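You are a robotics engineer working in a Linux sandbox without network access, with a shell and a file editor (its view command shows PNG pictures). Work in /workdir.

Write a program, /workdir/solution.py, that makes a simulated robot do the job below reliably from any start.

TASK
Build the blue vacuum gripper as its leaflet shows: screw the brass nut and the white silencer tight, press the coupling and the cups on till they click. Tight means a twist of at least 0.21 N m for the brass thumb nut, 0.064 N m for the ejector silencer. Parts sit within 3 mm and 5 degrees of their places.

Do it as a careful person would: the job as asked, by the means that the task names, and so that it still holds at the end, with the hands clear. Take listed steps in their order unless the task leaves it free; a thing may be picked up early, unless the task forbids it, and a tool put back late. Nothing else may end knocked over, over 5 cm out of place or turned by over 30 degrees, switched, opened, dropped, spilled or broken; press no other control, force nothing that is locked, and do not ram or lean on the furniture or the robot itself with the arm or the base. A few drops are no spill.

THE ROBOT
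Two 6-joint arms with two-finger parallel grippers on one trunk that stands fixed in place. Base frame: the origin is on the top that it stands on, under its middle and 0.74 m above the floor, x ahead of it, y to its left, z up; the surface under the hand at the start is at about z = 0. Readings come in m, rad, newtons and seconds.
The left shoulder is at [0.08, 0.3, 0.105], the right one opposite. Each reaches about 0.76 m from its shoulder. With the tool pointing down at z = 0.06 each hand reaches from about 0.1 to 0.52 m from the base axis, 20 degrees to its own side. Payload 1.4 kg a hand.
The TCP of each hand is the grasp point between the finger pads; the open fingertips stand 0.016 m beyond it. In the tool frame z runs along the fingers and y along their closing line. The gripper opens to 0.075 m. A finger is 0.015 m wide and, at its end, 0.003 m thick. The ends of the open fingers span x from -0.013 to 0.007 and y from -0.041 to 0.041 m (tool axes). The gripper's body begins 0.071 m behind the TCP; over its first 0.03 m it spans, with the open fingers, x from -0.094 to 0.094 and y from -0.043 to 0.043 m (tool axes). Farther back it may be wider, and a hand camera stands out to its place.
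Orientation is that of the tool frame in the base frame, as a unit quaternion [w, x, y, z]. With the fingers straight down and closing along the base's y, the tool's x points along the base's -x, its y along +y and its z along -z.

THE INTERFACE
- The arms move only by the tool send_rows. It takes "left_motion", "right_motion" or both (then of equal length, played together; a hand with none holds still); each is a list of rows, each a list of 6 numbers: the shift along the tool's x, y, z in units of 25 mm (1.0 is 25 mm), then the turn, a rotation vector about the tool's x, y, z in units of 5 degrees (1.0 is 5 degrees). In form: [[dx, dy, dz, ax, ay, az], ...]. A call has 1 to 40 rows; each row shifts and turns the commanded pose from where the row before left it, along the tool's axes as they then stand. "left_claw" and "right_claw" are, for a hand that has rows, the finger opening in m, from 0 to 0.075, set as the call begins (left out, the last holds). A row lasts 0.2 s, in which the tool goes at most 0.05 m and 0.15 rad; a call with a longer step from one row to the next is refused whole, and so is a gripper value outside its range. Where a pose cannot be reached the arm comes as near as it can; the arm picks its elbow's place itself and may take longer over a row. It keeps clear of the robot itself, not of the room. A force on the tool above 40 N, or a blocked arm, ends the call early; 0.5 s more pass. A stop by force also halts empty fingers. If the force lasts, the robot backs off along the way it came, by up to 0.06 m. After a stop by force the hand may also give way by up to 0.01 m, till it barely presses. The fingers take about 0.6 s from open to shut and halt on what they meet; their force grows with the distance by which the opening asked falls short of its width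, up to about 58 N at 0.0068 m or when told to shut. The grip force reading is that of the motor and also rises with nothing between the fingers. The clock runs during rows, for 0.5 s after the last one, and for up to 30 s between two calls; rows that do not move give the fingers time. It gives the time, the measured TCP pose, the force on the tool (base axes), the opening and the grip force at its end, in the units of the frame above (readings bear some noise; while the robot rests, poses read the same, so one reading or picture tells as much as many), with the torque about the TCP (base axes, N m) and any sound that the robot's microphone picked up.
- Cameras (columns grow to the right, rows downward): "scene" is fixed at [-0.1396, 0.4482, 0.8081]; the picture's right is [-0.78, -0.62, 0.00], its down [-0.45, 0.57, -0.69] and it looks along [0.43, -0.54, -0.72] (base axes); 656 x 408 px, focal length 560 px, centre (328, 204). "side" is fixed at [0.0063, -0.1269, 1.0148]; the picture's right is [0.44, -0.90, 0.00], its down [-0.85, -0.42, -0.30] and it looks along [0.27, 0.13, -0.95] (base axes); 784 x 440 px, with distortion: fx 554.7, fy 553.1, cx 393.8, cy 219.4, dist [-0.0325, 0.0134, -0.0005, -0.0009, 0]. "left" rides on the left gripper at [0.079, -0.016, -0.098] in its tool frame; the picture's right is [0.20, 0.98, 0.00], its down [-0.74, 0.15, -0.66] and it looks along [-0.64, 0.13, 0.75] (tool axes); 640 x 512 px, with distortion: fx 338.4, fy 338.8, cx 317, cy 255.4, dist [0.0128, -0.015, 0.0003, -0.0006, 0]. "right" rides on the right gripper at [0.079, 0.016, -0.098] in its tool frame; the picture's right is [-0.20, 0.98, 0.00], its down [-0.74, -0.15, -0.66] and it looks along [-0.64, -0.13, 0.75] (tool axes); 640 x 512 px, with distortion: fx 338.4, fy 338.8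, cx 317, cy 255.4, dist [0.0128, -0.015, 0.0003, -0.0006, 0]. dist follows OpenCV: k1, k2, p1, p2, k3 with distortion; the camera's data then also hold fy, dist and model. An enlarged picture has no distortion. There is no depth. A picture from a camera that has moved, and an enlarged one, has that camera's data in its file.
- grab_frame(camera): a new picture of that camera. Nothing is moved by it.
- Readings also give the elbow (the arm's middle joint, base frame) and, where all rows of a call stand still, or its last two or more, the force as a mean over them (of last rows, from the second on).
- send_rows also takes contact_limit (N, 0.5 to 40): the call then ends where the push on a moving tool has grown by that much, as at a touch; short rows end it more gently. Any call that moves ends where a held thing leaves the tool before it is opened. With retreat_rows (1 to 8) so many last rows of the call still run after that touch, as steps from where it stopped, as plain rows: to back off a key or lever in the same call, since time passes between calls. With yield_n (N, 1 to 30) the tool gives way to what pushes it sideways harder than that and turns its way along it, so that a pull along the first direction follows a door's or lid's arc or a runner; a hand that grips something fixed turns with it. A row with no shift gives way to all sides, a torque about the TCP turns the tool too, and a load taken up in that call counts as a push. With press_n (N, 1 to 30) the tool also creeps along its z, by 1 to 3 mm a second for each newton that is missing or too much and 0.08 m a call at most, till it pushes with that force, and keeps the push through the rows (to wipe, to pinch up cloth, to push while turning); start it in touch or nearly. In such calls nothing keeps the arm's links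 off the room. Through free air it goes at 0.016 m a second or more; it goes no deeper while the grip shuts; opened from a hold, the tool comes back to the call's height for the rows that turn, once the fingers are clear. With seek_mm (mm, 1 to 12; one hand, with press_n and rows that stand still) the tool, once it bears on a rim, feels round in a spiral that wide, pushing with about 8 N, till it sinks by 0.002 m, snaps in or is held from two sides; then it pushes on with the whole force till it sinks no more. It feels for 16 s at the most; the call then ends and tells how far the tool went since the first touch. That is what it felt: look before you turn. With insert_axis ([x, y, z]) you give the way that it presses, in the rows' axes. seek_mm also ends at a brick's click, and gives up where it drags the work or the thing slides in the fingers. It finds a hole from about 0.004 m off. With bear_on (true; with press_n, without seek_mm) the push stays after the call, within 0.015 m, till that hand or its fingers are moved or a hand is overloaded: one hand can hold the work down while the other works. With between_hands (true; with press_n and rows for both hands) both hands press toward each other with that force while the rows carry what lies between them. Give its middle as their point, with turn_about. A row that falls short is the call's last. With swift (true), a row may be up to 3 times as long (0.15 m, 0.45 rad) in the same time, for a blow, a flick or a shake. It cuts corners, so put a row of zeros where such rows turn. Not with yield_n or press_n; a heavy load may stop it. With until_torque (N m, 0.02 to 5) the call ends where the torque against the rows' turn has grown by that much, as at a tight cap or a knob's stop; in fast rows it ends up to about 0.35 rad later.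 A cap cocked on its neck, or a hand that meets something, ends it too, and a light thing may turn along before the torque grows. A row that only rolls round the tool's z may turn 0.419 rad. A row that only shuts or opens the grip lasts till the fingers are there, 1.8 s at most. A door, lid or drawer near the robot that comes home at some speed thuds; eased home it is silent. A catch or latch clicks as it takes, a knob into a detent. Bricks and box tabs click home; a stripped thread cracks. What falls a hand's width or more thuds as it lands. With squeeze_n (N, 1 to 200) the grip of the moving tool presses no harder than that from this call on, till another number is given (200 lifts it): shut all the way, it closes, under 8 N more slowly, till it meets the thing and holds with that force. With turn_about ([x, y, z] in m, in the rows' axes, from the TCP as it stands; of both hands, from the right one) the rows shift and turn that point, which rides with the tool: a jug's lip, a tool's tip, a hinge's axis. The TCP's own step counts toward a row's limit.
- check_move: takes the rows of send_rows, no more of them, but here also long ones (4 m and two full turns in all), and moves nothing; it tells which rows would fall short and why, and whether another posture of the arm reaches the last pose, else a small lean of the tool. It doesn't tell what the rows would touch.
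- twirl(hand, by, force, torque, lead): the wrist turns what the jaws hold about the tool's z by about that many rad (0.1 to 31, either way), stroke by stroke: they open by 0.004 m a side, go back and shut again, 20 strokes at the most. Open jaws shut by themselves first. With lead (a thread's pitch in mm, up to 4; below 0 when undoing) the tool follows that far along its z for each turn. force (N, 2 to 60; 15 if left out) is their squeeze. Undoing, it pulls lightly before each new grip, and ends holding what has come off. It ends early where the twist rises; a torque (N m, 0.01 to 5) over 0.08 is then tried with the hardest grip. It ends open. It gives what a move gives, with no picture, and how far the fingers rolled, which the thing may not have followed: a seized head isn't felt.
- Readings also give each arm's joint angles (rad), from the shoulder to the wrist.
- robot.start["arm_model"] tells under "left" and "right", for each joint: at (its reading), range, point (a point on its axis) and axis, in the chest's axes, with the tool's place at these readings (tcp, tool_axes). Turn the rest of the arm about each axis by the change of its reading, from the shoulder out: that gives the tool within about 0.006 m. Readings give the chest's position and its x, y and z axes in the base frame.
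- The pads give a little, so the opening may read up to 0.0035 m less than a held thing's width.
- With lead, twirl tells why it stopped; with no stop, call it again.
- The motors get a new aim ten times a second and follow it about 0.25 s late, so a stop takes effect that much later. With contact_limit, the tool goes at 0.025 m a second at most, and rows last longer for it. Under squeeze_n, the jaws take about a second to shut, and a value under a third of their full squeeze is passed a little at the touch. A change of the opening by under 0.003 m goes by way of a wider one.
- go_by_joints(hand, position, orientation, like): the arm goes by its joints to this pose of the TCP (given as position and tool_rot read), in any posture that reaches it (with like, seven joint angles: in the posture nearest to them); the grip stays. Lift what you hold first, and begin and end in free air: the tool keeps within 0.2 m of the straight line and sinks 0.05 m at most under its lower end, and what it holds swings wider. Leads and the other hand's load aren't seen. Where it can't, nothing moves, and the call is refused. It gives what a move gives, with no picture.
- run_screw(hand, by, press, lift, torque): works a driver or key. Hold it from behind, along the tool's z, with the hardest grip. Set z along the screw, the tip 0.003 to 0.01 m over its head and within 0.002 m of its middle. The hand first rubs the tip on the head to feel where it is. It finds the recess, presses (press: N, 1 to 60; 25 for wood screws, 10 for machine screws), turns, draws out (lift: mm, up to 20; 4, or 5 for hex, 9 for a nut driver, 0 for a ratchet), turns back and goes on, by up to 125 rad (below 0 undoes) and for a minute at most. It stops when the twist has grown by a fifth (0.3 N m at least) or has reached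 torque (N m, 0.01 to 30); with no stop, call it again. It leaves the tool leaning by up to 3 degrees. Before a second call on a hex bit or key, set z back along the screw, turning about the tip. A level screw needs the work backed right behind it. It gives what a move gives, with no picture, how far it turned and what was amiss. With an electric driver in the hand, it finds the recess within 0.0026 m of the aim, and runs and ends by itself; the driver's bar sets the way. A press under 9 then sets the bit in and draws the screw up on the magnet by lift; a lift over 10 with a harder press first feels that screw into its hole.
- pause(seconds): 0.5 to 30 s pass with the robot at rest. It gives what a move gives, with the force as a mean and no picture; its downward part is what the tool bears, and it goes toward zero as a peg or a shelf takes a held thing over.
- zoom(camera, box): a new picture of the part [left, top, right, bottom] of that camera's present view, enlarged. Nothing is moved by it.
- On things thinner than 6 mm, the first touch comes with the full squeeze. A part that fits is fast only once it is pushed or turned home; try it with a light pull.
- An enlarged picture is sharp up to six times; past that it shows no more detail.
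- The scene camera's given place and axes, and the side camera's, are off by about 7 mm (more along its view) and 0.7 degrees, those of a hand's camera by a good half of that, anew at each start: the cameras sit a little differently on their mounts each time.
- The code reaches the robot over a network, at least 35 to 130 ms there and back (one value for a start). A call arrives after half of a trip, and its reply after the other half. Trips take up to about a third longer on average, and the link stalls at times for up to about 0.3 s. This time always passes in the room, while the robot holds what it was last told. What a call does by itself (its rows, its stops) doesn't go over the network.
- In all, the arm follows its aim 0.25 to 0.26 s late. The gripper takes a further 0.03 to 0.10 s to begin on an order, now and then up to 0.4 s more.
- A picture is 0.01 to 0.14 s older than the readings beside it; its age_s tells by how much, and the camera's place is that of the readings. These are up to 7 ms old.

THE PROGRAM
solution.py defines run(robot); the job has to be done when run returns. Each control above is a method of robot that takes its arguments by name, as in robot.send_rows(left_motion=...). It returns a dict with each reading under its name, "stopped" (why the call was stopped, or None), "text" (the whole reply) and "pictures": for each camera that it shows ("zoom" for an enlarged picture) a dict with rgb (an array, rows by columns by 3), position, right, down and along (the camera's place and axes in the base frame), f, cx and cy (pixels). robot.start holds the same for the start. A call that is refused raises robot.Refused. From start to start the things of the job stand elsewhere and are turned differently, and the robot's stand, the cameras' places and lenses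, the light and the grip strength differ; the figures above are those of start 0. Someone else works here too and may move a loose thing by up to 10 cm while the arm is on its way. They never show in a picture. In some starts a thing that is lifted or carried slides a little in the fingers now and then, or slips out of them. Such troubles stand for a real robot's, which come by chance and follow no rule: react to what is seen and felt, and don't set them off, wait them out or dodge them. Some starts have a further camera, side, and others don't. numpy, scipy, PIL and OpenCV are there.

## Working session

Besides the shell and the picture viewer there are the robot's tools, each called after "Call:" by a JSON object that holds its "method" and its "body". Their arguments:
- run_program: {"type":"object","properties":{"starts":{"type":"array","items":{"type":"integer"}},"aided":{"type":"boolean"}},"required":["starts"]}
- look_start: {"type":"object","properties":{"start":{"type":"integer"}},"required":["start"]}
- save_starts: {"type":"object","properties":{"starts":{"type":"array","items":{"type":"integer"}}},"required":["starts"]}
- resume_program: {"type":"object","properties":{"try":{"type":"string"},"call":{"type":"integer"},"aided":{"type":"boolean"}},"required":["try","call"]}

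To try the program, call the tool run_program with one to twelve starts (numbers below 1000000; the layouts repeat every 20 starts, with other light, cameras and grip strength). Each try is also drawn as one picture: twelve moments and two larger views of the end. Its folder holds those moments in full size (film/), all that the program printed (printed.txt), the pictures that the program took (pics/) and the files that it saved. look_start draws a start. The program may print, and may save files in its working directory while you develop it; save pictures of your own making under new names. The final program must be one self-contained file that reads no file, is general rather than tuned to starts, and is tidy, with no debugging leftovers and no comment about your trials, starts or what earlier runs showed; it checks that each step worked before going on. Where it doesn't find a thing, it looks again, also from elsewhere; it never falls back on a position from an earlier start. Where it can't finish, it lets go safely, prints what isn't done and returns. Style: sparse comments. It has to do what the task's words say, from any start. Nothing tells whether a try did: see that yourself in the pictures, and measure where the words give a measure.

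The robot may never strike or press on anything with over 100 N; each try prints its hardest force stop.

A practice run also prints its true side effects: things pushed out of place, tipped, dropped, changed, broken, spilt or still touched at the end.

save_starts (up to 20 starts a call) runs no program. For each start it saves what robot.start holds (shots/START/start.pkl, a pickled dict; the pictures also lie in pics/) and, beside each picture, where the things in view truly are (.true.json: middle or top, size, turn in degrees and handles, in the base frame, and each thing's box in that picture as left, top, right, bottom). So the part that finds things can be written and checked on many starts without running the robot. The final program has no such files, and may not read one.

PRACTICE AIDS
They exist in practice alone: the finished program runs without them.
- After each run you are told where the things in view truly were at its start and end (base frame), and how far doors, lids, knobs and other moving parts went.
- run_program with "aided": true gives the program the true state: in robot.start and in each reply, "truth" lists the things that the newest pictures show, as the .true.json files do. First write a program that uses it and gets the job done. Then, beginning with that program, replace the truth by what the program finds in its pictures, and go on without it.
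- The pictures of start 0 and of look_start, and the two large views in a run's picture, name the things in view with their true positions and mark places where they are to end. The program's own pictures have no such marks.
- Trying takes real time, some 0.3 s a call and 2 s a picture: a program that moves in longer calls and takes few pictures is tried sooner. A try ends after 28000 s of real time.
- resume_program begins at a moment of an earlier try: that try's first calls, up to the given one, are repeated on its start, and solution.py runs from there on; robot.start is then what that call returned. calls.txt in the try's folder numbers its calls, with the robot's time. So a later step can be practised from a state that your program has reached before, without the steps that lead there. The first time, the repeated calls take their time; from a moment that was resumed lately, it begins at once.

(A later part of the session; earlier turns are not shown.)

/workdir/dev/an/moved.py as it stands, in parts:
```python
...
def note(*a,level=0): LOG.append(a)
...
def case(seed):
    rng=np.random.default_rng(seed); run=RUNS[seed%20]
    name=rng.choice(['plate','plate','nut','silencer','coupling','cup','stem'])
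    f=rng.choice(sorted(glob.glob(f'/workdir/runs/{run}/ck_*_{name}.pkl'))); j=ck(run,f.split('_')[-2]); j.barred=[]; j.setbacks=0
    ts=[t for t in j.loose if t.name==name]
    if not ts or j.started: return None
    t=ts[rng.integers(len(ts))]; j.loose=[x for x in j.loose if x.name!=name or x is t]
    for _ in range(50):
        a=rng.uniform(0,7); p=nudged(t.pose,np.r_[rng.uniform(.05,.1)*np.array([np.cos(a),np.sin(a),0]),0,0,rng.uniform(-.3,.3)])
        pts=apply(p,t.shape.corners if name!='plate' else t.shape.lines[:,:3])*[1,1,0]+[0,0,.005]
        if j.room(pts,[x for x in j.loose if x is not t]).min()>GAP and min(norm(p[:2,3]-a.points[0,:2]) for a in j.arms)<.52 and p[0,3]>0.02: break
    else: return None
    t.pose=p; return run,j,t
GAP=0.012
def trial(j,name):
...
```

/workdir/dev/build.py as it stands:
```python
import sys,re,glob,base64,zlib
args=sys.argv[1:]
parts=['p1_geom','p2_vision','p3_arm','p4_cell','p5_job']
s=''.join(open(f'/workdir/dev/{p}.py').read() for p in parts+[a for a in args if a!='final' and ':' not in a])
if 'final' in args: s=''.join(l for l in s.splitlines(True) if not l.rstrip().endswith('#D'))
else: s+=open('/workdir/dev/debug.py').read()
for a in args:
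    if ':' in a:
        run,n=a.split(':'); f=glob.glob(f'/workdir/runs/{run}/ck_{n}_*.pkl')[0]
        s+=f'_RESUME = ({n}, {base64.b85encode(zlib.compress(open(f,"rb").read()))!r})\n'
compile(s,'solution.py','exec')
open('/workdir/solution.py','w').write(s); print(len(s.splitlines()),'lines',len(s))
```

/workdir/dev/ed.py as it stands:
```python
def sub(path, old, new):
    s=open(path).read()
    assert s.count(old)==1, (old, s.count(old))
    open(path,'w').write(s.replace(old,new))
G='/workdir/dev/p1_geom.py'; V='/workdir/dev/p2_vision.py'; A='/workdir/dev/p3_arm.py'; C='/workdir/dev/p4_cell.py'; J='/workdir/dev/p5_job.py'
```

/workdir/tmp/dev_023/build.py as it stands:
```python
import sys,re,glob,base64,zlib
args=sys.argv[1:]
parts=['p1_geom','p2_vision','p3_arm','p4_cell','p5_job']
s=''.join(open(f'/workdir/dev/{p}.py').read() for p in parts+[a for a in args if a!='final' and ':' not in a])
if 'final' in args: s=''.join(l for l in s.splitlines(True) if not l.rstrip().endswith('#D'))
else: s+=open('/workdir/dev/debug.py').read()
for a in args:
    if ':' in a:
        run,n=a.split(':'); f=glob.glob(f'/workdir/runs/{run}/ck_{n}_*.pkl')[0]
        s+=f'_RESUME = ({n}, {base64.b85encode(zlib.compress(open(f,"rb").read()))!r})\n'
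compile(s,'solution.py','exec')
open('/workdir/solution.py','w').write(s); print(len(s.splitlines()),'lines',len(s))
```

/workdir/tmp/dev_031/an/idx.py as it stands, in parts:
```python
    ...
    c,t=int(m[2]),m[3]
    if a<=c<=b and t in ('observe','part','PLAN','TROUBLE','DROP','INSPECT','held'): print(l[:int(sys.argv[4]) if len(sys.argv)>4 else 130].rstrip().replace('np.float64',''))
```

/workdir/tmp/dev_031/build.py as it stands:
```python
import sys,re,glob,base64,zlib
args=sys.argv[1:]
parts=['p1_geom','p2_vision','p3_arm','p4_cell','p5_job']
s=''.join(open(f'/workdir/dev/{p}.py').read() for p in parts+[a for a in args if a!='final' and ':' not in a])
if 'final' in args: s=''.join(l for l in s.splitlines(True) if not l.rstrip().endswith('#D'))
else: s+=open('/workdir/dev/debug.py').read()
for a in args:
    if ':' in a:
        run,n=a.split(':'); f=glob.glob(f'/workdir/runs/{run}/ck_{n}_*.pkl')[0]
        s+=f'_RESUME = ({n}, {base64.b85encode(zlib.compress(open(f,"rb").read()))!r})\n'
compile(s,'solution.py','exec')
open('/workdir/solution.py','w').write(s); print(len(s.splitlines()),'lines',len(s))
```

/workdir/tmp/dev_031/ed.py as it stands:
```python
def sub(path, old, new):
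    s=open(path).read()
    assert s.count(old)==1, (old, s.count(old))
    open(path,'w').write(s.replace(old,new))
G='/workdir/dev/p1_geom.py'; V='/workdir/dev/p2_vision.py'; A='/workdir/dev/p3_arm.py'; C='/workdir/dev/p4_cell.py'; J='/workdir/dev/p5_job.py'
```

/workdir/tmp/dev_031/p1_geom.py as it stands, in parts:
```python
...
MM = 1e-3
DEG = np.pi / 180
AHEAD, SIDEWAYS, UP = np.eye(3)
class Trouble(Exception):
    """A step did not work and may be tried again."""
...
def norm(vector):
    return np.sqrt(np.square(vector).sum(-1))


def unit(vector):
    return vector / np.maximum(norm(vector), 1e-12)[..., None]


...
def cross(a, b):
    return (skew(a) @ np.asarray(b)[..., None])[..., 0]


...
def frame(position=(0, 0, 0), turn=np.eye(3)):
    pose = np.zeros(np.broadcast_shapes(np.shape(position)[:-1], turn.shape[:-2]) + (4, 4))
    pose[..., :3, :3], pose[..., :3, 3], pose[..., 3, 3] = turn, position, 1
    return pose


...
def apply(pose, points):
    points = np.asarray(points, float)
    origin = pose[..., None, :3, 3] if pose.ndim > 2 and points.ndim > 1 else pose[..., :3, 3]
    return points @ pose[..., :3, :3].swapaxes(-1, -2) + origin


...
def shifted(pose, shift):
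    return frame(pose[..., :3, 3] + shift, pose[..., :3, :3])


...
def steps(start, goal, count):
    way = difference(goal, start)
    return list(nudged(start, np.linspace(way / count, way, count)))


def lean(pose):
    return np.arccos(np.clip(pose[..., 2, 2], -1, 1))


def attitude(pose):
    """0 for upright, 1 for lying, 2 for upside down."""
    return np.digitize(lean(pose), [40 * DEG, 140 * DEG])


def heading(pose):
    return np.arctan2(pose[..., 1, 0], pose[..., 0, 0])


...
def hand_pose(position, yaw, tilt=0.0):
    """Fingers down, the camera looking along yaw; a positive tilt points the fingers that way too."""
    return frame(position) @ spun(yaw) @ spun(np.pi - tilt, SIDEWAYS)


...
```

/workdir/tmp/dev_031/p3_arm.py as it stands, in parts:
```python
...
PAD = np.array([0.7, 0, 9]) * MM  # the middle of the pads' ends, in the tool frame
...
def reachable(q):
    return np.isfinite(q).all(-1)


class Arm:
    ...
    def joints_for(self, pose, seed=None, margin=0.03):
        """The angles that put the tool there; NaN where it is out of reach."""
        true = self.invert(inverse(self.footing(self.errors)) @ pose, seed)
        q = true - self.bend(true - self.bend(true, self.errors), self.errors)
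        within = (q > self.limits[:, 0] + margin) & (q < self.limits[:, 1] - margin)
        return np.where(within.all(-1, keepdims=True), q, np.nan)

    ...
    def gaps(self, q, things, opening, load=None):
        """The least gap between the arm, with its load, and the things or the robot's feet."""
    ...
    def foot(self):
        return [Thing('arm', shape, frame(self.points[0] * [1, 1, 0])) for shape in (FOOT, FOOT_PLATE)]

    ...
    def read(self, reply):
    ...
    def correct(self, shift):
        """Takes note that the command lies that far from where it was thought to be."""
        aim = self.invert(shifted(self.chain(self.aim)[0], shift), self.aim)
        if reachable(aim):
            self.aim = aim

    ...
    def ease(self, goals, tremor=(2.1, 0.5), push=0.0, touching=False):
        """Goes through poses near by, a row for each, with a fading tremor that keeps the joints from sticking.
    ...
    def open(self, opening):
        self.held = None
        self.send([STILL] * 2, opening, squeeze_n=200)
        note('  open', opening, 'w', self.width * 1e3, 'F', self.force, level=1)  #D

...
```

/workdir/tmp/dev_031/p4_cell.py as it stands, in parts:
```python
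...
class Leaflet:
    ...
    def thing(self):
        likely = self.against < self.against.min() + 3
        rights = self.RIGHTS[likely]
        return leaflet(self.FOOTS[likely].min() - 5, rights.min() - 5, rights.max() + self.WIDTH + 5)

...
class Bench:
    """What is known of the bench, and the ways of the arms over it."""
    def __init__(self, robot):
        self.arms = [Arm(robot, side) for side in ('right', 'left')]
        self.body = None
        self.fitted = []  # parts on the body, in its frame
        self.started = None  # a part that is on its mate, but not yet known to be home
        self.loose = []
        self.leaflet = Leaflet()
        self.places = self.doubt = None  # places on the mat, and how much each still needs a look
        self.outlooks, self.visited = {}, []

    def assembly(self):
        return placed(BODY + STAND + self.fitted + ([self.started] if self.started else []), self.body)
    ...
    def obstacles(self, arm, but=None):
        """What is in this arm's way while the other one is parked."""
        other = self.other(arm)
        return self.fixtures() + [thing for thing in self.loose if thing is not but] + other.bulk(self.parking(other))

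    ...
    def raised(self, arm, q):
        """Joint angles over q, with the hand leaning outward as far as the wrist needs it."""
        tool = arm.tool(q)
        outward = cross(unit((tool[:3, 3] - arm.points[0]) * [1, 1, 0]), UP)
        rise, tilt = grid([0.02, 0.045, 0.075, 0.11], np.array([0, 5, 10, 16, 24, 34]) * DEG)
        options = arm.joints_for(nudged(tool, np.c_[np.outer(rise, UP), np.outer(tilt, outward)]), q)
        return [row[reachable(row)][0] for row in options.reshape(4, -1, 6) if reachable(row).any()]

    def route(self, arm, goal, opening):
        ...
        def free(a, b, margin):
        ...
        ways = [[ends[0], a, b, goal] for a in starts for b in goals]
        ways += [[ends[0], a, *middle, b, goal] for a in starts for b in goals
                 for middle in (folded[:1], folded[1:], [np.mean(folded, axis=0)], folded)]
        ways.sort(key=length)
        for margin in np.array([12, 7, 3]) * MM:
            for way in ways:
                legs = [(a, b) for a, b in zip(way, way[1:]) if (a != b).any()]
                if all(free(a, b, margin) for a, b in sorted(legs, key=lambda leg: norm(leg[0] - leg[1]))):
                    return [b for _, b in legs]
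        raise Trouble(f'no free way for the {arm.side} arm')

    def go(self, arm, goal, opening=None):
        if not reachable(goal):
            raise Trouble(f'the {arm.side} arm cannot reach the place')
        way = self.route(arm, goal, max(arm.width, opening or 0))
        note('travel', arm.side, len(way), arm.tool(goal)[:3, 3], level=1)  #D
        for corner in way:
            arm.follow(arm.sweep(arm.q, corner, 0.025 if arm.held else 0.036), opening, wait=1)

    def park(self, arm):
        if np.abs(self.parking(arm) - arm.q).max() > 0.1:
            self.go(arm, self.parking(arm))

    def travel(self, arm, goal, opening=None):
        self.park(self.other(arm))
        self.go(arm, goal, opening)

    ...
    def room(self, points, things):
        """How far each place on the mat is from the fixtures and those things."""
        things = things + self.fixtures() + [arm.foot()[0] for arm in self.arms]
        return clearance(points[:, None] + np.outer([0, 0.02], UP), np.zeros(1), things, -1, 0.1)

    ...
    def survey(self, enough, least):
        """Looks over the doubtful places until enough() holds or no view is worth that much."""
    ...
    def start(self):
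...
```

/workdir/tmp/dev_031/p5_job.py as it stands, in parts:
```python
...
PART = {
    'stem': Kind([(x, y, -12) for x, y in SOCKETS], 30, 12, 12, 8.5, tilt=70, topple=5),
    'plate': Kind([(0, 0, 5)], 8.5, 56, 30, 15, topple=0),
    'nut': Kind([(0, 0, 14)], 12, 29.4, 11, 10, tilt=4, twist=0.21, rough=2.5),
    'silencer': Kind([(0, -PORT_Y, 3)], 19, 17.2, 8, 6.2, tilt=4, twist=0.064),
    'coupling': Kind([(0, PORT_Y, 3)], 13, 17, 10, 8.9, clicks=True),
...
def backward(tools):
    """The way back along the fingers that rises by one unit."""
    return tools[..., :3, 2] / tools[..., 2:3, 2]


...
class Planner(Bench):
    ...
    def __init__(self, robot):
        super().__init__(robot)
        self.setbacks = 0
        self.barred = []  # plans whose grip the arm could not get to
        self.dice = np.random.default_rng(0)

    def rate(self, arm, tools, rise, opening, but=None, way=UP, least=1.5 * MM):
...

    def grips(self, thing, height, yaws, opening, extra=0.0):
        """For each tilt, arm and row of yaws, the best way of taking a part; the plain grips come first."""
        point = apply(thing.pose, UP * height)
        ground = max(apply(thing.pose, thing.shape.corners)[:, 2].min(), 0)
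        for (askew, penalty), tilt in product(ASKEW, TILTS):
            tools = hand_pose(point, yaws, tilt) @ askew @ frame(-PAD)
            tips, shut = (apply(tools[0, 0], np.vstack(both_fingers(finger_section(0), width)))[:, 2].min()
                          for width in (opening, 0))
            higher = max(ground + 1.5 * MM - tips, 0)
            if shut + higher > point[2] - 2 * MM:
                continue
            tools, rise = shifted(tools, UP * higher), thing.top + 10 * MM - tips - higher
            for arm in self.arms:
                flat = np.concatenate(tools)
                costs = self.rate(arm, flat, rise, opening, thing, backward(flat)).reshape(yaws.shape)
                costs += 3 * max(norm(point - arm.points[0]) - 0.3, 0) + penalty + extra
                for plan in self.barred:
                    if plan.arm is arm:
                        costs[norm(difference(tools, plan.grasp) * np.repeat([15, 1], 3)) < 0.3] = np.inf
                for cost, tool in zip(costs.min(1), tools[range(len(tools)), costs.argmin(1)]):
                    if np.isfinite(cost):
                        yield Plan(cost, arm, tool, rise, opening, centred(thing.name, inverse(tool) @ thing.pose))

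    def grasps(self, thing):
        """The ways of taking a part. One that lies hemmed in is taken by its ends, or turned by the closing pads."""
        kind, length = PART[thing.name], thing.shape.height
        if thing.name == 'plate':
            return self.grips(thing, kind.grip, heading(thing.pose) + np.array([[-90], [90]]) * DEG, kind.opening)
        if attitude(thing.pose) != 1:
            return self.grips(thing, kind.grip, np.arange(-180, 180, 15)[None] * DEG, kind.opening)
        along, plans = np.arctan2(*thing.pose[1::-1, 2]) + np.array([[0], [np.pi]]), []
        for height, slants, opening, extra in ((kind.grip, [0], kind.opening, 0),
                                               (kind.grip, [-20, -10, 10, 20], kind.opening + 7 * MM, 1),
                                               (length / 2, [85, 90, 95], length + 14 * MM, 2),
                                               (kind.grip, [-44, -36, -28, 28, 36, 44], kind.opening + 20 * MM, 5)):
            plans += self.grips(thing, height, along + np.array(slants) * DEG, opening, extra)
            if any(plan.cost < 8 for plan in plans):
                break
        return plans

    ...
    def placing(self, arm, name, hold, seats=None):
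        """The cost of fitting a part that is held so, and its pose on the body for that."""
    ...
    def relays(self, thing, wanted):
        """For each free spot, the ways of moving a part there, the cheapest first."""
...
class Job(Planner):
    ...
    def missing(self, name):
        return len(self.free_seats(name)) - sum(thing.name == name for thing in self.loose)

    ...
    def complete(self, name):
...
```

```bash
cd /workdir && cat > /tmp/t4.py <<'E'
__name__='x'
exec(open('/workdir/dev/an/moved.py').read())
def blockers(j,arm,q,op,but=None,load=None,lim=0.0015):
    base=arm.gaps(q[None],[],op,load)[0]
    out=[('self',round(base*1e3,1))] if base<lim else []
    return out+[(x.name,round(arm.gaps(q[None],[x],op,load)[0]*1e3,1)) for x in j.obstacles(arm,but) if arm.gaps(q[None],[x],op,load)[0]<min(lim,base-1e-6)]
for seed in (27,1067,1147,1089):
    run,j,T=case(seed); print(seed,T.middle,round(heading(T.pose)/DEG))
    arm=j.arms[0]
    for yaw in (-90,90):
        for tilt in (0,10,20,-10,-20,30,-30):
            tool=hand_pose(apply(T.pose,UP*.0085),heading(T.pose)+yaw*DEG,tilt*DEG)@frame(-PAD)
            q=arm.joints_for(shifted(tool,UP*.002),margin=.04)
            print('  ',yaw,tilt,blockers(j,arm,q,.07,T) if reachable(q) else ('unreach',arm.joints_for(tool,margin=-9).round(2)))
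E
python /tmp/t4.py 2>&1 | sed 's/np.float64//g' | cut -c1-150
```

```text
27 [ 0.156 -0.376  0.004] 96
   -90 0 [('self', (-22.8))]
   -90 10 [('self', (-25.2))]
   -90 20 [('self', (-21.2))]
   -90 -10 [('self', (-11.3))]
   -90 -20 [('cup', (0.4))]
   -90 30 [('self', (-21.5)), ('back', (-25.1))]
   -90 -30 [('cup', (-1.2))]
   90 0 ('unreach', array([-0.93, -0.67,  2.71,  1.15,  1.59,  2.18]))
   90 10 ('unreach', array([-0.71, -0.52,  2.63,  1.2 ,  1.71,  2.42]))
   90 20 ('unreach', array([-0.55, -0.34,  2.55,  1.26,  1.79,  2.6 ]))
   90 -10 [('self', (-43.5))]
   90 -20 [('self', (-34.1))]
   90 30 ('unreach', array([-0.44, -0.15,  2.46,  1.34,  1.84,  2.74]))
   90 -30 [('self', (-45.3))]
1067 [ 0.259 -0.375  0.004] 86
   -90 0 [('cup', (0.3))]
   -90 10 [('cup', (0.5))]
   -90 20 [('cup', (0.6))]
   -90 -10 [('cup', (0.2))]
   -90 -20 [('leaflet', (-24.1)), ('cup', (0.3))]
   -90 30 [('cup', (1.2))]
   -90 -30 [('leaflet', (-55.5)), ('cup', (-0.0))]
   90 0 ('unreach', array([-0.43, -0.27,  2.51,  0.94,  1.58,  2.87]))
   90 10 ('unreach', array([-0.37, -0.1 ,  2.36,  1.09,  1.64,  2.92]))
   90 20 ('unreach', array([-0.34,  0.07,  2.21,  1.25,  1.67,  2.97]))
   90 -10 ('unreach', array([-0.49, -0.43,  2.66,  0.8 ,  1.51,  2.8 ]))
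   90 -20 ('unreach', array([-0.58, -0.59,  2.81,  0.66,  1.42,  2.73]))
   90 30 ('unreach', array([-0.31,  0.24,  2.06,  1.4 ,  1.7 ,  3.02]))
   90 -30 ('unreach', array([-0.7 , -0.74,  2.95,  0.54,  1.29,  2.66]))
1147 [ 0.229 -0.474  0.004] 76
   -90 0 [('neighbour', (-1.1)), ('leaflet', (-14.3))]
   -90 10 [('neighbour', (-0.8)), ('leaflet', (-8.5))]
   -90 20 [('neighbour', (0.3)), ('leaflet', (-1.7))]
   -90 -10 [('leaflet', (-18.9))]
   -90 -20 [('leaflet', (-13.8))]
   -90 30 [('neighbour', (-0.2))]
   -90 -30 [('leaflet', (-6.3))]
   90 0 ('unreach', array([-0.89, -0.13,  2.4 ,  0.91,  1.59,  2.59]))
   90 10 ('unreach', array([-0.81,  0.01,  2.26,  1.07,  1.68,  2.67]))
   90 20 ('unreach', array([-0.75,  0.16,  2.11,  1.23,  1.75,  2.75]))
   90 -10 ('unreach', array([-0.98, -0.25,  2.54,  0.75,  1.47,  2.5 ]))
   90 -20 ('unreach', array([-1.09, -0.33,  2.68,  0.6 ,  1.33,  2.42]))
   90 30 ('unreach', array([-0.7 ,  0.31,  1.96,  1.4 ,  1.8 ,  2.83]))
   90 -30 ('unreach', array([-1.21, -0.38,  2.8 ,  0.43,  1.17,  2.34]))
1089 [ 0.514 -0.382  0.007] -2
   -90 0 [('leaflet', (-3.8))]
   -90 10 []
   -90 20 [('leaflet', (1.3))]
   -90 -10 [('leaflet', (-13.1))]
   -90 -20 ('unreach', array([-0.38,  1.16,  0.58,  1.61,  1.24,  1.29]))
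   -90 30 [('leaflet', (-8.6))]
   -90 -30 ('unreach', array([nan, nan, nan, nan, nan, nan]))
   90 0 []
   90 10 []
   90 20 [('leaflet', (0.9))]
   90 -10 [('leaflet', (-12.1))]
   90 -20 [('leaflet', (-42.5))]
   90 30 ('unreach', array([-0.28,  1.04,  0.71,  1.61,  1.06, -1.77]))
   90 -30 [('leaflet', (-63.4))]
```

```bash
cd /workdir && cat > /tmp/t5.py <<'E'
__name__='x'
exec(open('/workdir/dev/an/moved.py').read())
def blockers(j,arm,q,op,but=None,load=None,lim=0.003):
    base=arm.gaps(q[None],[],op,load)[0]
    out=[('self',round(base*1e3,1))] if base<lim else []
    return out+[(x.name,round(arm.gaps(q[None],[x],op,load)[0]*1e3,1)) for x in j.obstacles(arm,but) if arm.gaps(q[None],[x],op,load)[0]<min(lim,base-1e-6)]
R=Bench.route
def route(j,arm,goal,op):
    try: return R(j,arm,goal,op)
    except Trouble:
        print(' no way',arm.side,arm.q,goal,arm.tool()[:3,3],arm.tool(goal)[:3,3],round(180-lean(arm.tool())/DEG))
        for q in [arm.q]+j.raised(arm,arm.q)+[goal]+j.raised(arm,goal): print('    ',arm.tool(q)[:3,3],blockers(j,arm,q,op,None,arm.held))
        raise
Bench.route=route
for seed in (6,24,1039,1050):
    run,j,T=case(seed); print(seed,T.name,T.middle); print(trial(j,T.name))
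E
python /tmp/t5.py 2>&1 | sed 's/np.float64//g' | cut -c1-190
```

```text
6 silencer [0.075 0.03  0.015]
 no way right [0.665 0.591 1.114 1.463 1.532 0.305] [1.363 0.243 1.837 1.083 1.528 1.429] [ 0.342 -0.051  0.112] [0.076 0.03  0.055] 0
     [ 0.342 -0.051  0.112] []
     [ 0.342 -0.051  0.132] []
     [ 0.342 -0.051  0.157] []
     [ 0.342 -0.051  0.187] []
     [ 0.342 -0.051  0.222] []
     [0.076 0.03  0.055] []
     [0.076 0.03  0.075] []
     [0.076 0.03  0.1  ] []
     [0.076 0.03  0.13 ] []
     [0.076 0.03  0.165] [('pole', (-5.4))]
 no way right [1.181 0.389 1.782 1.133 1.205 1.223] [ 1.239  0.522  1.607  1.271  1.796 -0.76 ] [0.086 0.03  0.047] [ 0.224 -0.021  0.042] 20
     [0.086 0.03  0.047] []
     [0.086 0.03  0.067] []
     [0.086 0.03  0.092] []
     [0.086 0.03  0.122] []
     [0.086 0.03  0.157] []
     [ 0.224 -0.021  0.042] []
     [ 0.224 -0.021  0.062] []
     [ 0.224 -0.021  0.087] []
     [ 0.224 -0.021  0.117] []
     [ 0.224 -0.021  0.152] []
['dir', 'no free ', 'shi', 'NO CARRY']
24 nut [ 0.073 -0.038  0.008]
 no way left [1.257 0.383 1.753 1.108 1.341 1.256] [ 1.225  0.647  1.364  1.256  1.672 -1.122] [ 0.079 -0.038  0.041] [ 0.235 -0.048  0.036] 10
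     [ 0.079 -0.038  0.041] []
     [ 0.079 -0.038  0.061] []
     [ 0.079 -0.038  0.086] []
     [ 0.079 -0.038  0.116] []
     [ 0.079 -0.038  0.151] [('pole', (1.5))]
     [ 0.235 -0.048  0.036] []
     [ 0.235 -0.048  0.056] []
     [ 0.235 -0.048  0.081] []
     [ 0.235 -0.048  0.111] []
     [ 0.235 -0.048  0.146] []
['shi', 'NO CARRY']
1039 silencer [ 0.07  -0.029  0.015]
 no way right [1.33  0.131 2.008 1.166 1.496 1.91 ] [ 0.585 -0.008  1.976  1.181  1.547 -1.166] [ 0.073 -0.025  0.048] [ 0.29  -0.189  0.09 ] 10
     [ 0.073 -0.025  0.048] []
     [ 0.073 -0.025  0.068] []
     [ 0.073 -0.025  0.093] []
     [ 0.073 -0.025  0.123] []
     [ 0.073 -0.025  0.158] [('pole', (-11.6))]
     [ 0.29  -0.189  0.09 ] []
     [ 0.29  -0.189  0.11 ] []
     [ 0.29  -0.189  0.135] []
     [ 0.29  -0.189  0.165] []
     [ 0.29  -0.189  0.2  ] []
['dir', 'NO CARRY']
1050 nut [ 0.027 -0.083  0.007]
 no way left [1.382 0.64  1.403 1.204 1.216 0.868] [ 1.505  0.606  1.466  1.136  1.949 -1.364] [ 0.039 -0.083  0.043] [ 0.182 -0.082  0.038] 22
     [ 0.039 -0.083  0.043] []
     [ 0.039 -0.083  0.063] []
     [ 0.039 -0.083  0.088] []
     [ 0.039 -0.083  0.118] []
     [ 0.039 -0.083  0.153] [('pole', (-7.0))]
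     [ 0.182 -0.082  0.038] []
     [ 0.182 -0.082  0.058] []
     [ 0.182 -0.082  0.083] []
     [ 0.182 -0.082  0.113] []
     [ 0.182 -0.082  0.148] []
['shi', 'NO CARRY']
```

```bash
cd /workdir && cat > /tmp/e.py <<'E'
exec(open('/workdir/dev/ed.py').read())
sub(C,'''                    return [b for _, b in legs]
        raise Trouble(f'no free way for the {arm.side} arm')
''','''                    return [b for _, b in legs]
        return self.wander(arm, ends, partial(free, margin=6 * MM))[1:]

    def wander(self, arm, ends, free):
        """A way between two postures, found by growing a tree of random steps from each."""
        trees = [[[q]] for q in ends]
        for k in range(3000):
            own, other = trees[k % 2], trees[1 - k % 2]
            target = self.dice.uniform(ends.min(0) - 0.5, ends.max(0) + 0.5).clip(*(arm.limits + [0.05, -0.05]).T)
            way = min(own, key=lambda way: norm(way[-1] - target))
            q = way[-1] + (target - way[-1]) * self.dice.uniform(0.1, 0.7)
            if lean(arm.tool(q)) > 140 * DEG and arm.tool(q)[2, 3] > 0.07 and free(way[-1], q):
                own.append(way + [q])
                link = min(other, key=lambda way: norm(way[-1] - q))
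                if free(q, link[-1]):
                    return link + own[-1][::-1] if k % 2 else own[-1] + link[::-1]
        raise Trouble(f'no free way for the {arm.side} arm')
''')
sub(C,'''        self.outlooks, self.visited = {}, []
''','''        self.outlooks, self.visited = {}, []
        self.dice = np.random.default_rng(0)
''')
sub(J,'''        self.dice = np.random.default_rng(0)
''','')
sub(J,'''    def grips(self, thing, height, yaws, opening, extra=0.0):
        """For each tilt, arm and row of yaws, the best way of taking a part; the plain grips come first."""
        point = apply(thing.pose, UP * height)
''','''    def grips(self, thing, point, yaws, opening, extra=0.0):
        """For each tilt, arm and row of yaws, the best way of taking a part at a point; plain grips come first."""
        point = apply(thing.pose, point)
''')
sub(J,'''            return self.grips(thing, kind.grip, heading(thing.pose) + np.array([[-90], [90]]) * DEG, kind.opening)
        if attitude(thing.pose) != 1:
            return self.grips(thing, kind.grip, np.arange(-180, 180, 15)[None] * DEG, kind.opening)
''','''            yaws = heading(thing.pose) + np.array([[-90], [90]]) * DEG
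            return (plan for off in (0, 14, -14, 28, -28)
                    for plan in self.grips(thing, [0, off * MM, kind.grip], yaws, kind.opening, abs(off) / 3))
        if attitude(thing.pose) != 1:
            return self.grips(thing, UP * kind.grip, np.arange(-180, 180, 15)[None] * DEG, kind.opening)
''')
sub(J,"plans += self.grips(thing, height, along","plans += self.grips(thing, UP * height, along")
sub('/workdir/dev/an/moved.py',"if j.room(pts,[x for x in j.loose if x is not t]).min()>GAP","if j.room(pts,[x for x in j.loose if x is not t]+[a.foot()[1] for a in j.arms]).min()>GAP")
E
python /tmp/e.py && python dev/build.py && (OMP_NUM_THREADS=1 timeout 560 python dev/an/moved.py x 6 24 27 1039 1050 1067 1089 1147 1092 172 2>&1 | cut -c1-190)
```

```text
2068 lines 105516
1147 031_start143 plate [ 0.229 -0.474] [-0.015 -0.319] ['no hand ', 'no hand ', 'no hand ', 'no hand ', 'no hand ', 'no hand ', 'no hand ', 'no hand ', 'FAIL'] 35
n 10
```

```bash
cd /workdir && cat > /tmp/t4.py <<'E'
__name__='x'
exec(open('/workdir/dev/an/moved.py').read())
def blockers(j,arm,q,op,but=None,load=None,lim=0.0015):
    base=arm.gaps(q[None],[],op,load)[0]
    out=[('self',round(base*1e3,1))] if base<lim else []
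    return out+[(x.name,round(arm.gaps(q[None],[x],op,load)[0]*1e3,1)) for x in j.obstacles(arm,but) if arm.gaps(q[None],[x],op,load)[0]<min(lim,base-1e-6)]
run,j,T=case(1147); arm=j.arms[0]
for p in j.grasps(T): print(round(p.cost,1),round(180-lean(p.grasp)/DEG),p.hold[:3,3]*1e3,j.placing(p.arm,'plate',p.hold)[0])
for ways in j.relays(T,0): print(len(ways),[ (w.rest[:2,3],round(heading(w.rest)/DEG)) for w in ways[:1]])
for off in (28,40):
  for tilt in (0,10,20,30):
    tool=hand_pose(apply(T.pose,[0,off*MM,.0085]),heading(T.pose)-90*DEG,tilt*DEG)@frame(-PAD)
    print(off,tilt,[blockers(j,arm,arm.joints_for(shifted(tool,backward(tool)*z),margin=.04),.07,T) for z in (.002,.02)])
E
python /tmp/t4.py 2>&1 | sed 's/np.float64//g' | cut -c1-150
```

```text
28 0 [[('neighbour', (-1.0)), ('leaflet', (-9.7))], [('leaflet', (-9.6))]]
28 10 [[('neighbour', (-0.1)), ('leaflet', (-4.3))], [('leaflet', (-3.8))]]
28 20 [[('neighbour', (0.7))], []]
28 30 [[('self', (-13.3))], [('self', (-7.6))]]
40 0 [[('neighbour', (-1.0)), ('leaflet', (-7.8))], [('leaflet', (-7.8))]]
40 10 [[('neighbour', (0.7)), ('leaflet', (-2.7))], []]
40 20 [[('self', (1.3))], []]
40 30 [[('self', (-20.2))], [('self', (-11.3))]]
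```

```bash
cd /workdir && cat dev/build.py; cat > dev/x5.py <<'E'


RING = [0.9 * MM * np.array([np.cos(a), np.sin(a), 0]) for a in np.arange(8) * 2 * np.pi / 6]
_fit = Job.fit
def fit(self, arm):
    rng = np.random.default_rng(int(abs(arm.q[0]) * 1e7))
    a = rng.uniform(0, 7)
    self.mode, self.bias, self.touches = int(rng.integers(3)), 1.7 * MM * np.array([np.cos(a), np.sin(a), 0]), []
    note('MODE', self.mode, arm.held.name, arm.side)
    return _fit(self, arm)
Job.fit = fit
_sight = Job.sight_seat
Job.sight_seat = lambda self, arm, seat: shifted(_sight(self, arm, seat), self.bias)
def engage(self, arm, goal, pecks):
    kind = PART[arm.held.name]
    level, ahead = kind.entry, unit(cross(goal[:3, 1], UP))
    queue = [(a * ahead + b * cross(UP, ahead)) * MM for a, b in pecks]; again = 0
    while queue:
        offset = queue.pop(0)
        over, under = (shifted(goal, offset + UP * z) for z in (level + 3 * MM, max(level - 9 * MM, 0)))
        arm.ease(steps(arm.tool(), over, 2) + [over] * 2 + steps(over, under, 6) + [under] * 2, (2.0, 0.9), touching=True)
        miss = self.miss(arm, goal)
        rim = max([t[2] for t in self.touches] or [kind.entry + 0.3 * MM])
        self.touches.append(miss)
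        note('peck', arm.held.name, offset, 'miss', miss, 'dip', (rim - miss[2]) * 1e3, 'again', again, arm.heard)
        dip = kind.caught <= miss[2] < rim - 0.8 * MM
        if self.mode < 2 and miss[2] >= kind.caught:
            here = shifted(under, (miss - offset) * [0.5, 0.5, 0] + 0 * offset)
            path = [shifted(here, step * (1, 1.8)[self.mode]) for step in RING] + [here] * 2
            arm.ease(path, (2.0, 0.9), touching=True)
            first, miss = miss, self.miss(arm, goal)
            note('stir', self.mode, arm.held.name, arm.side, 'dip', (rim - first[2]) * 1e3, 'miss', miss, 'caught', miss[2] < kind.caught)
        if miss[2] < kind.caught and norm((miss - offset / 2)[:2]) < 4 * MM:
            return shifted(goal, (miss + offset) * [0.3, 0.3, 0])
        if self.mode == 2 and dip and again < 2:
            high = [t for t in self.touches if t[2] > miss[2] + 0.6 * MM]
            queue.insert(0, (miss + (0.6 * MM * unit((miss - np.mean(high, 0)) * [1, 1, 0]) if high else miss - offset)) * [1, 1, 0])
            again += 1
        else:
            again = 0
        arm.correct(0.6 * (miss - offset) * [1, 1, 0] * (not dip))
Job.engage = engage
def build(self):
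    self.start()
    self.survey(lambda: all(self.missing(name) <= 0 for name in PART), 2.0)
    for name in ('stem', 'cup', 'coupling'):
        self.complete(name)
Job.build = build
E
python dev/build.py x5
```

```text
import sys,re,glob,base64,zlib
args=sys.argv[1:]
parts=['p1_geom','p2_vision','p3_arm','p4_cell','p5_job']
s=''.join(open(f'/workdir/dev/{p}.py').read() for p in parts+[a for a in args if a!='final' and ':' not in a])
if 'final' in args: s=''.join(l for l in s.splitlines(True) if not l.rstrip().endswith('#D'))
else: s+=open('/workdir/dev/debug.py').read()
for a in args:
    if ':' in a:
        run,n=a.split(':'); f=glob.glob(f'/workdir/runs/{run}/ck_{n}_*.pkl')[0]
        s+=f'_RESUME = ({n}, {base64.b85encode(zlib.compress(open(f,"rb").read()))!r})\n'
compile(s,'solution.py','exec')
open('/workdir/solution.py','w').write(s); print(len(s.splitlines()),'lines',len(s))
2116 lines 108066
```

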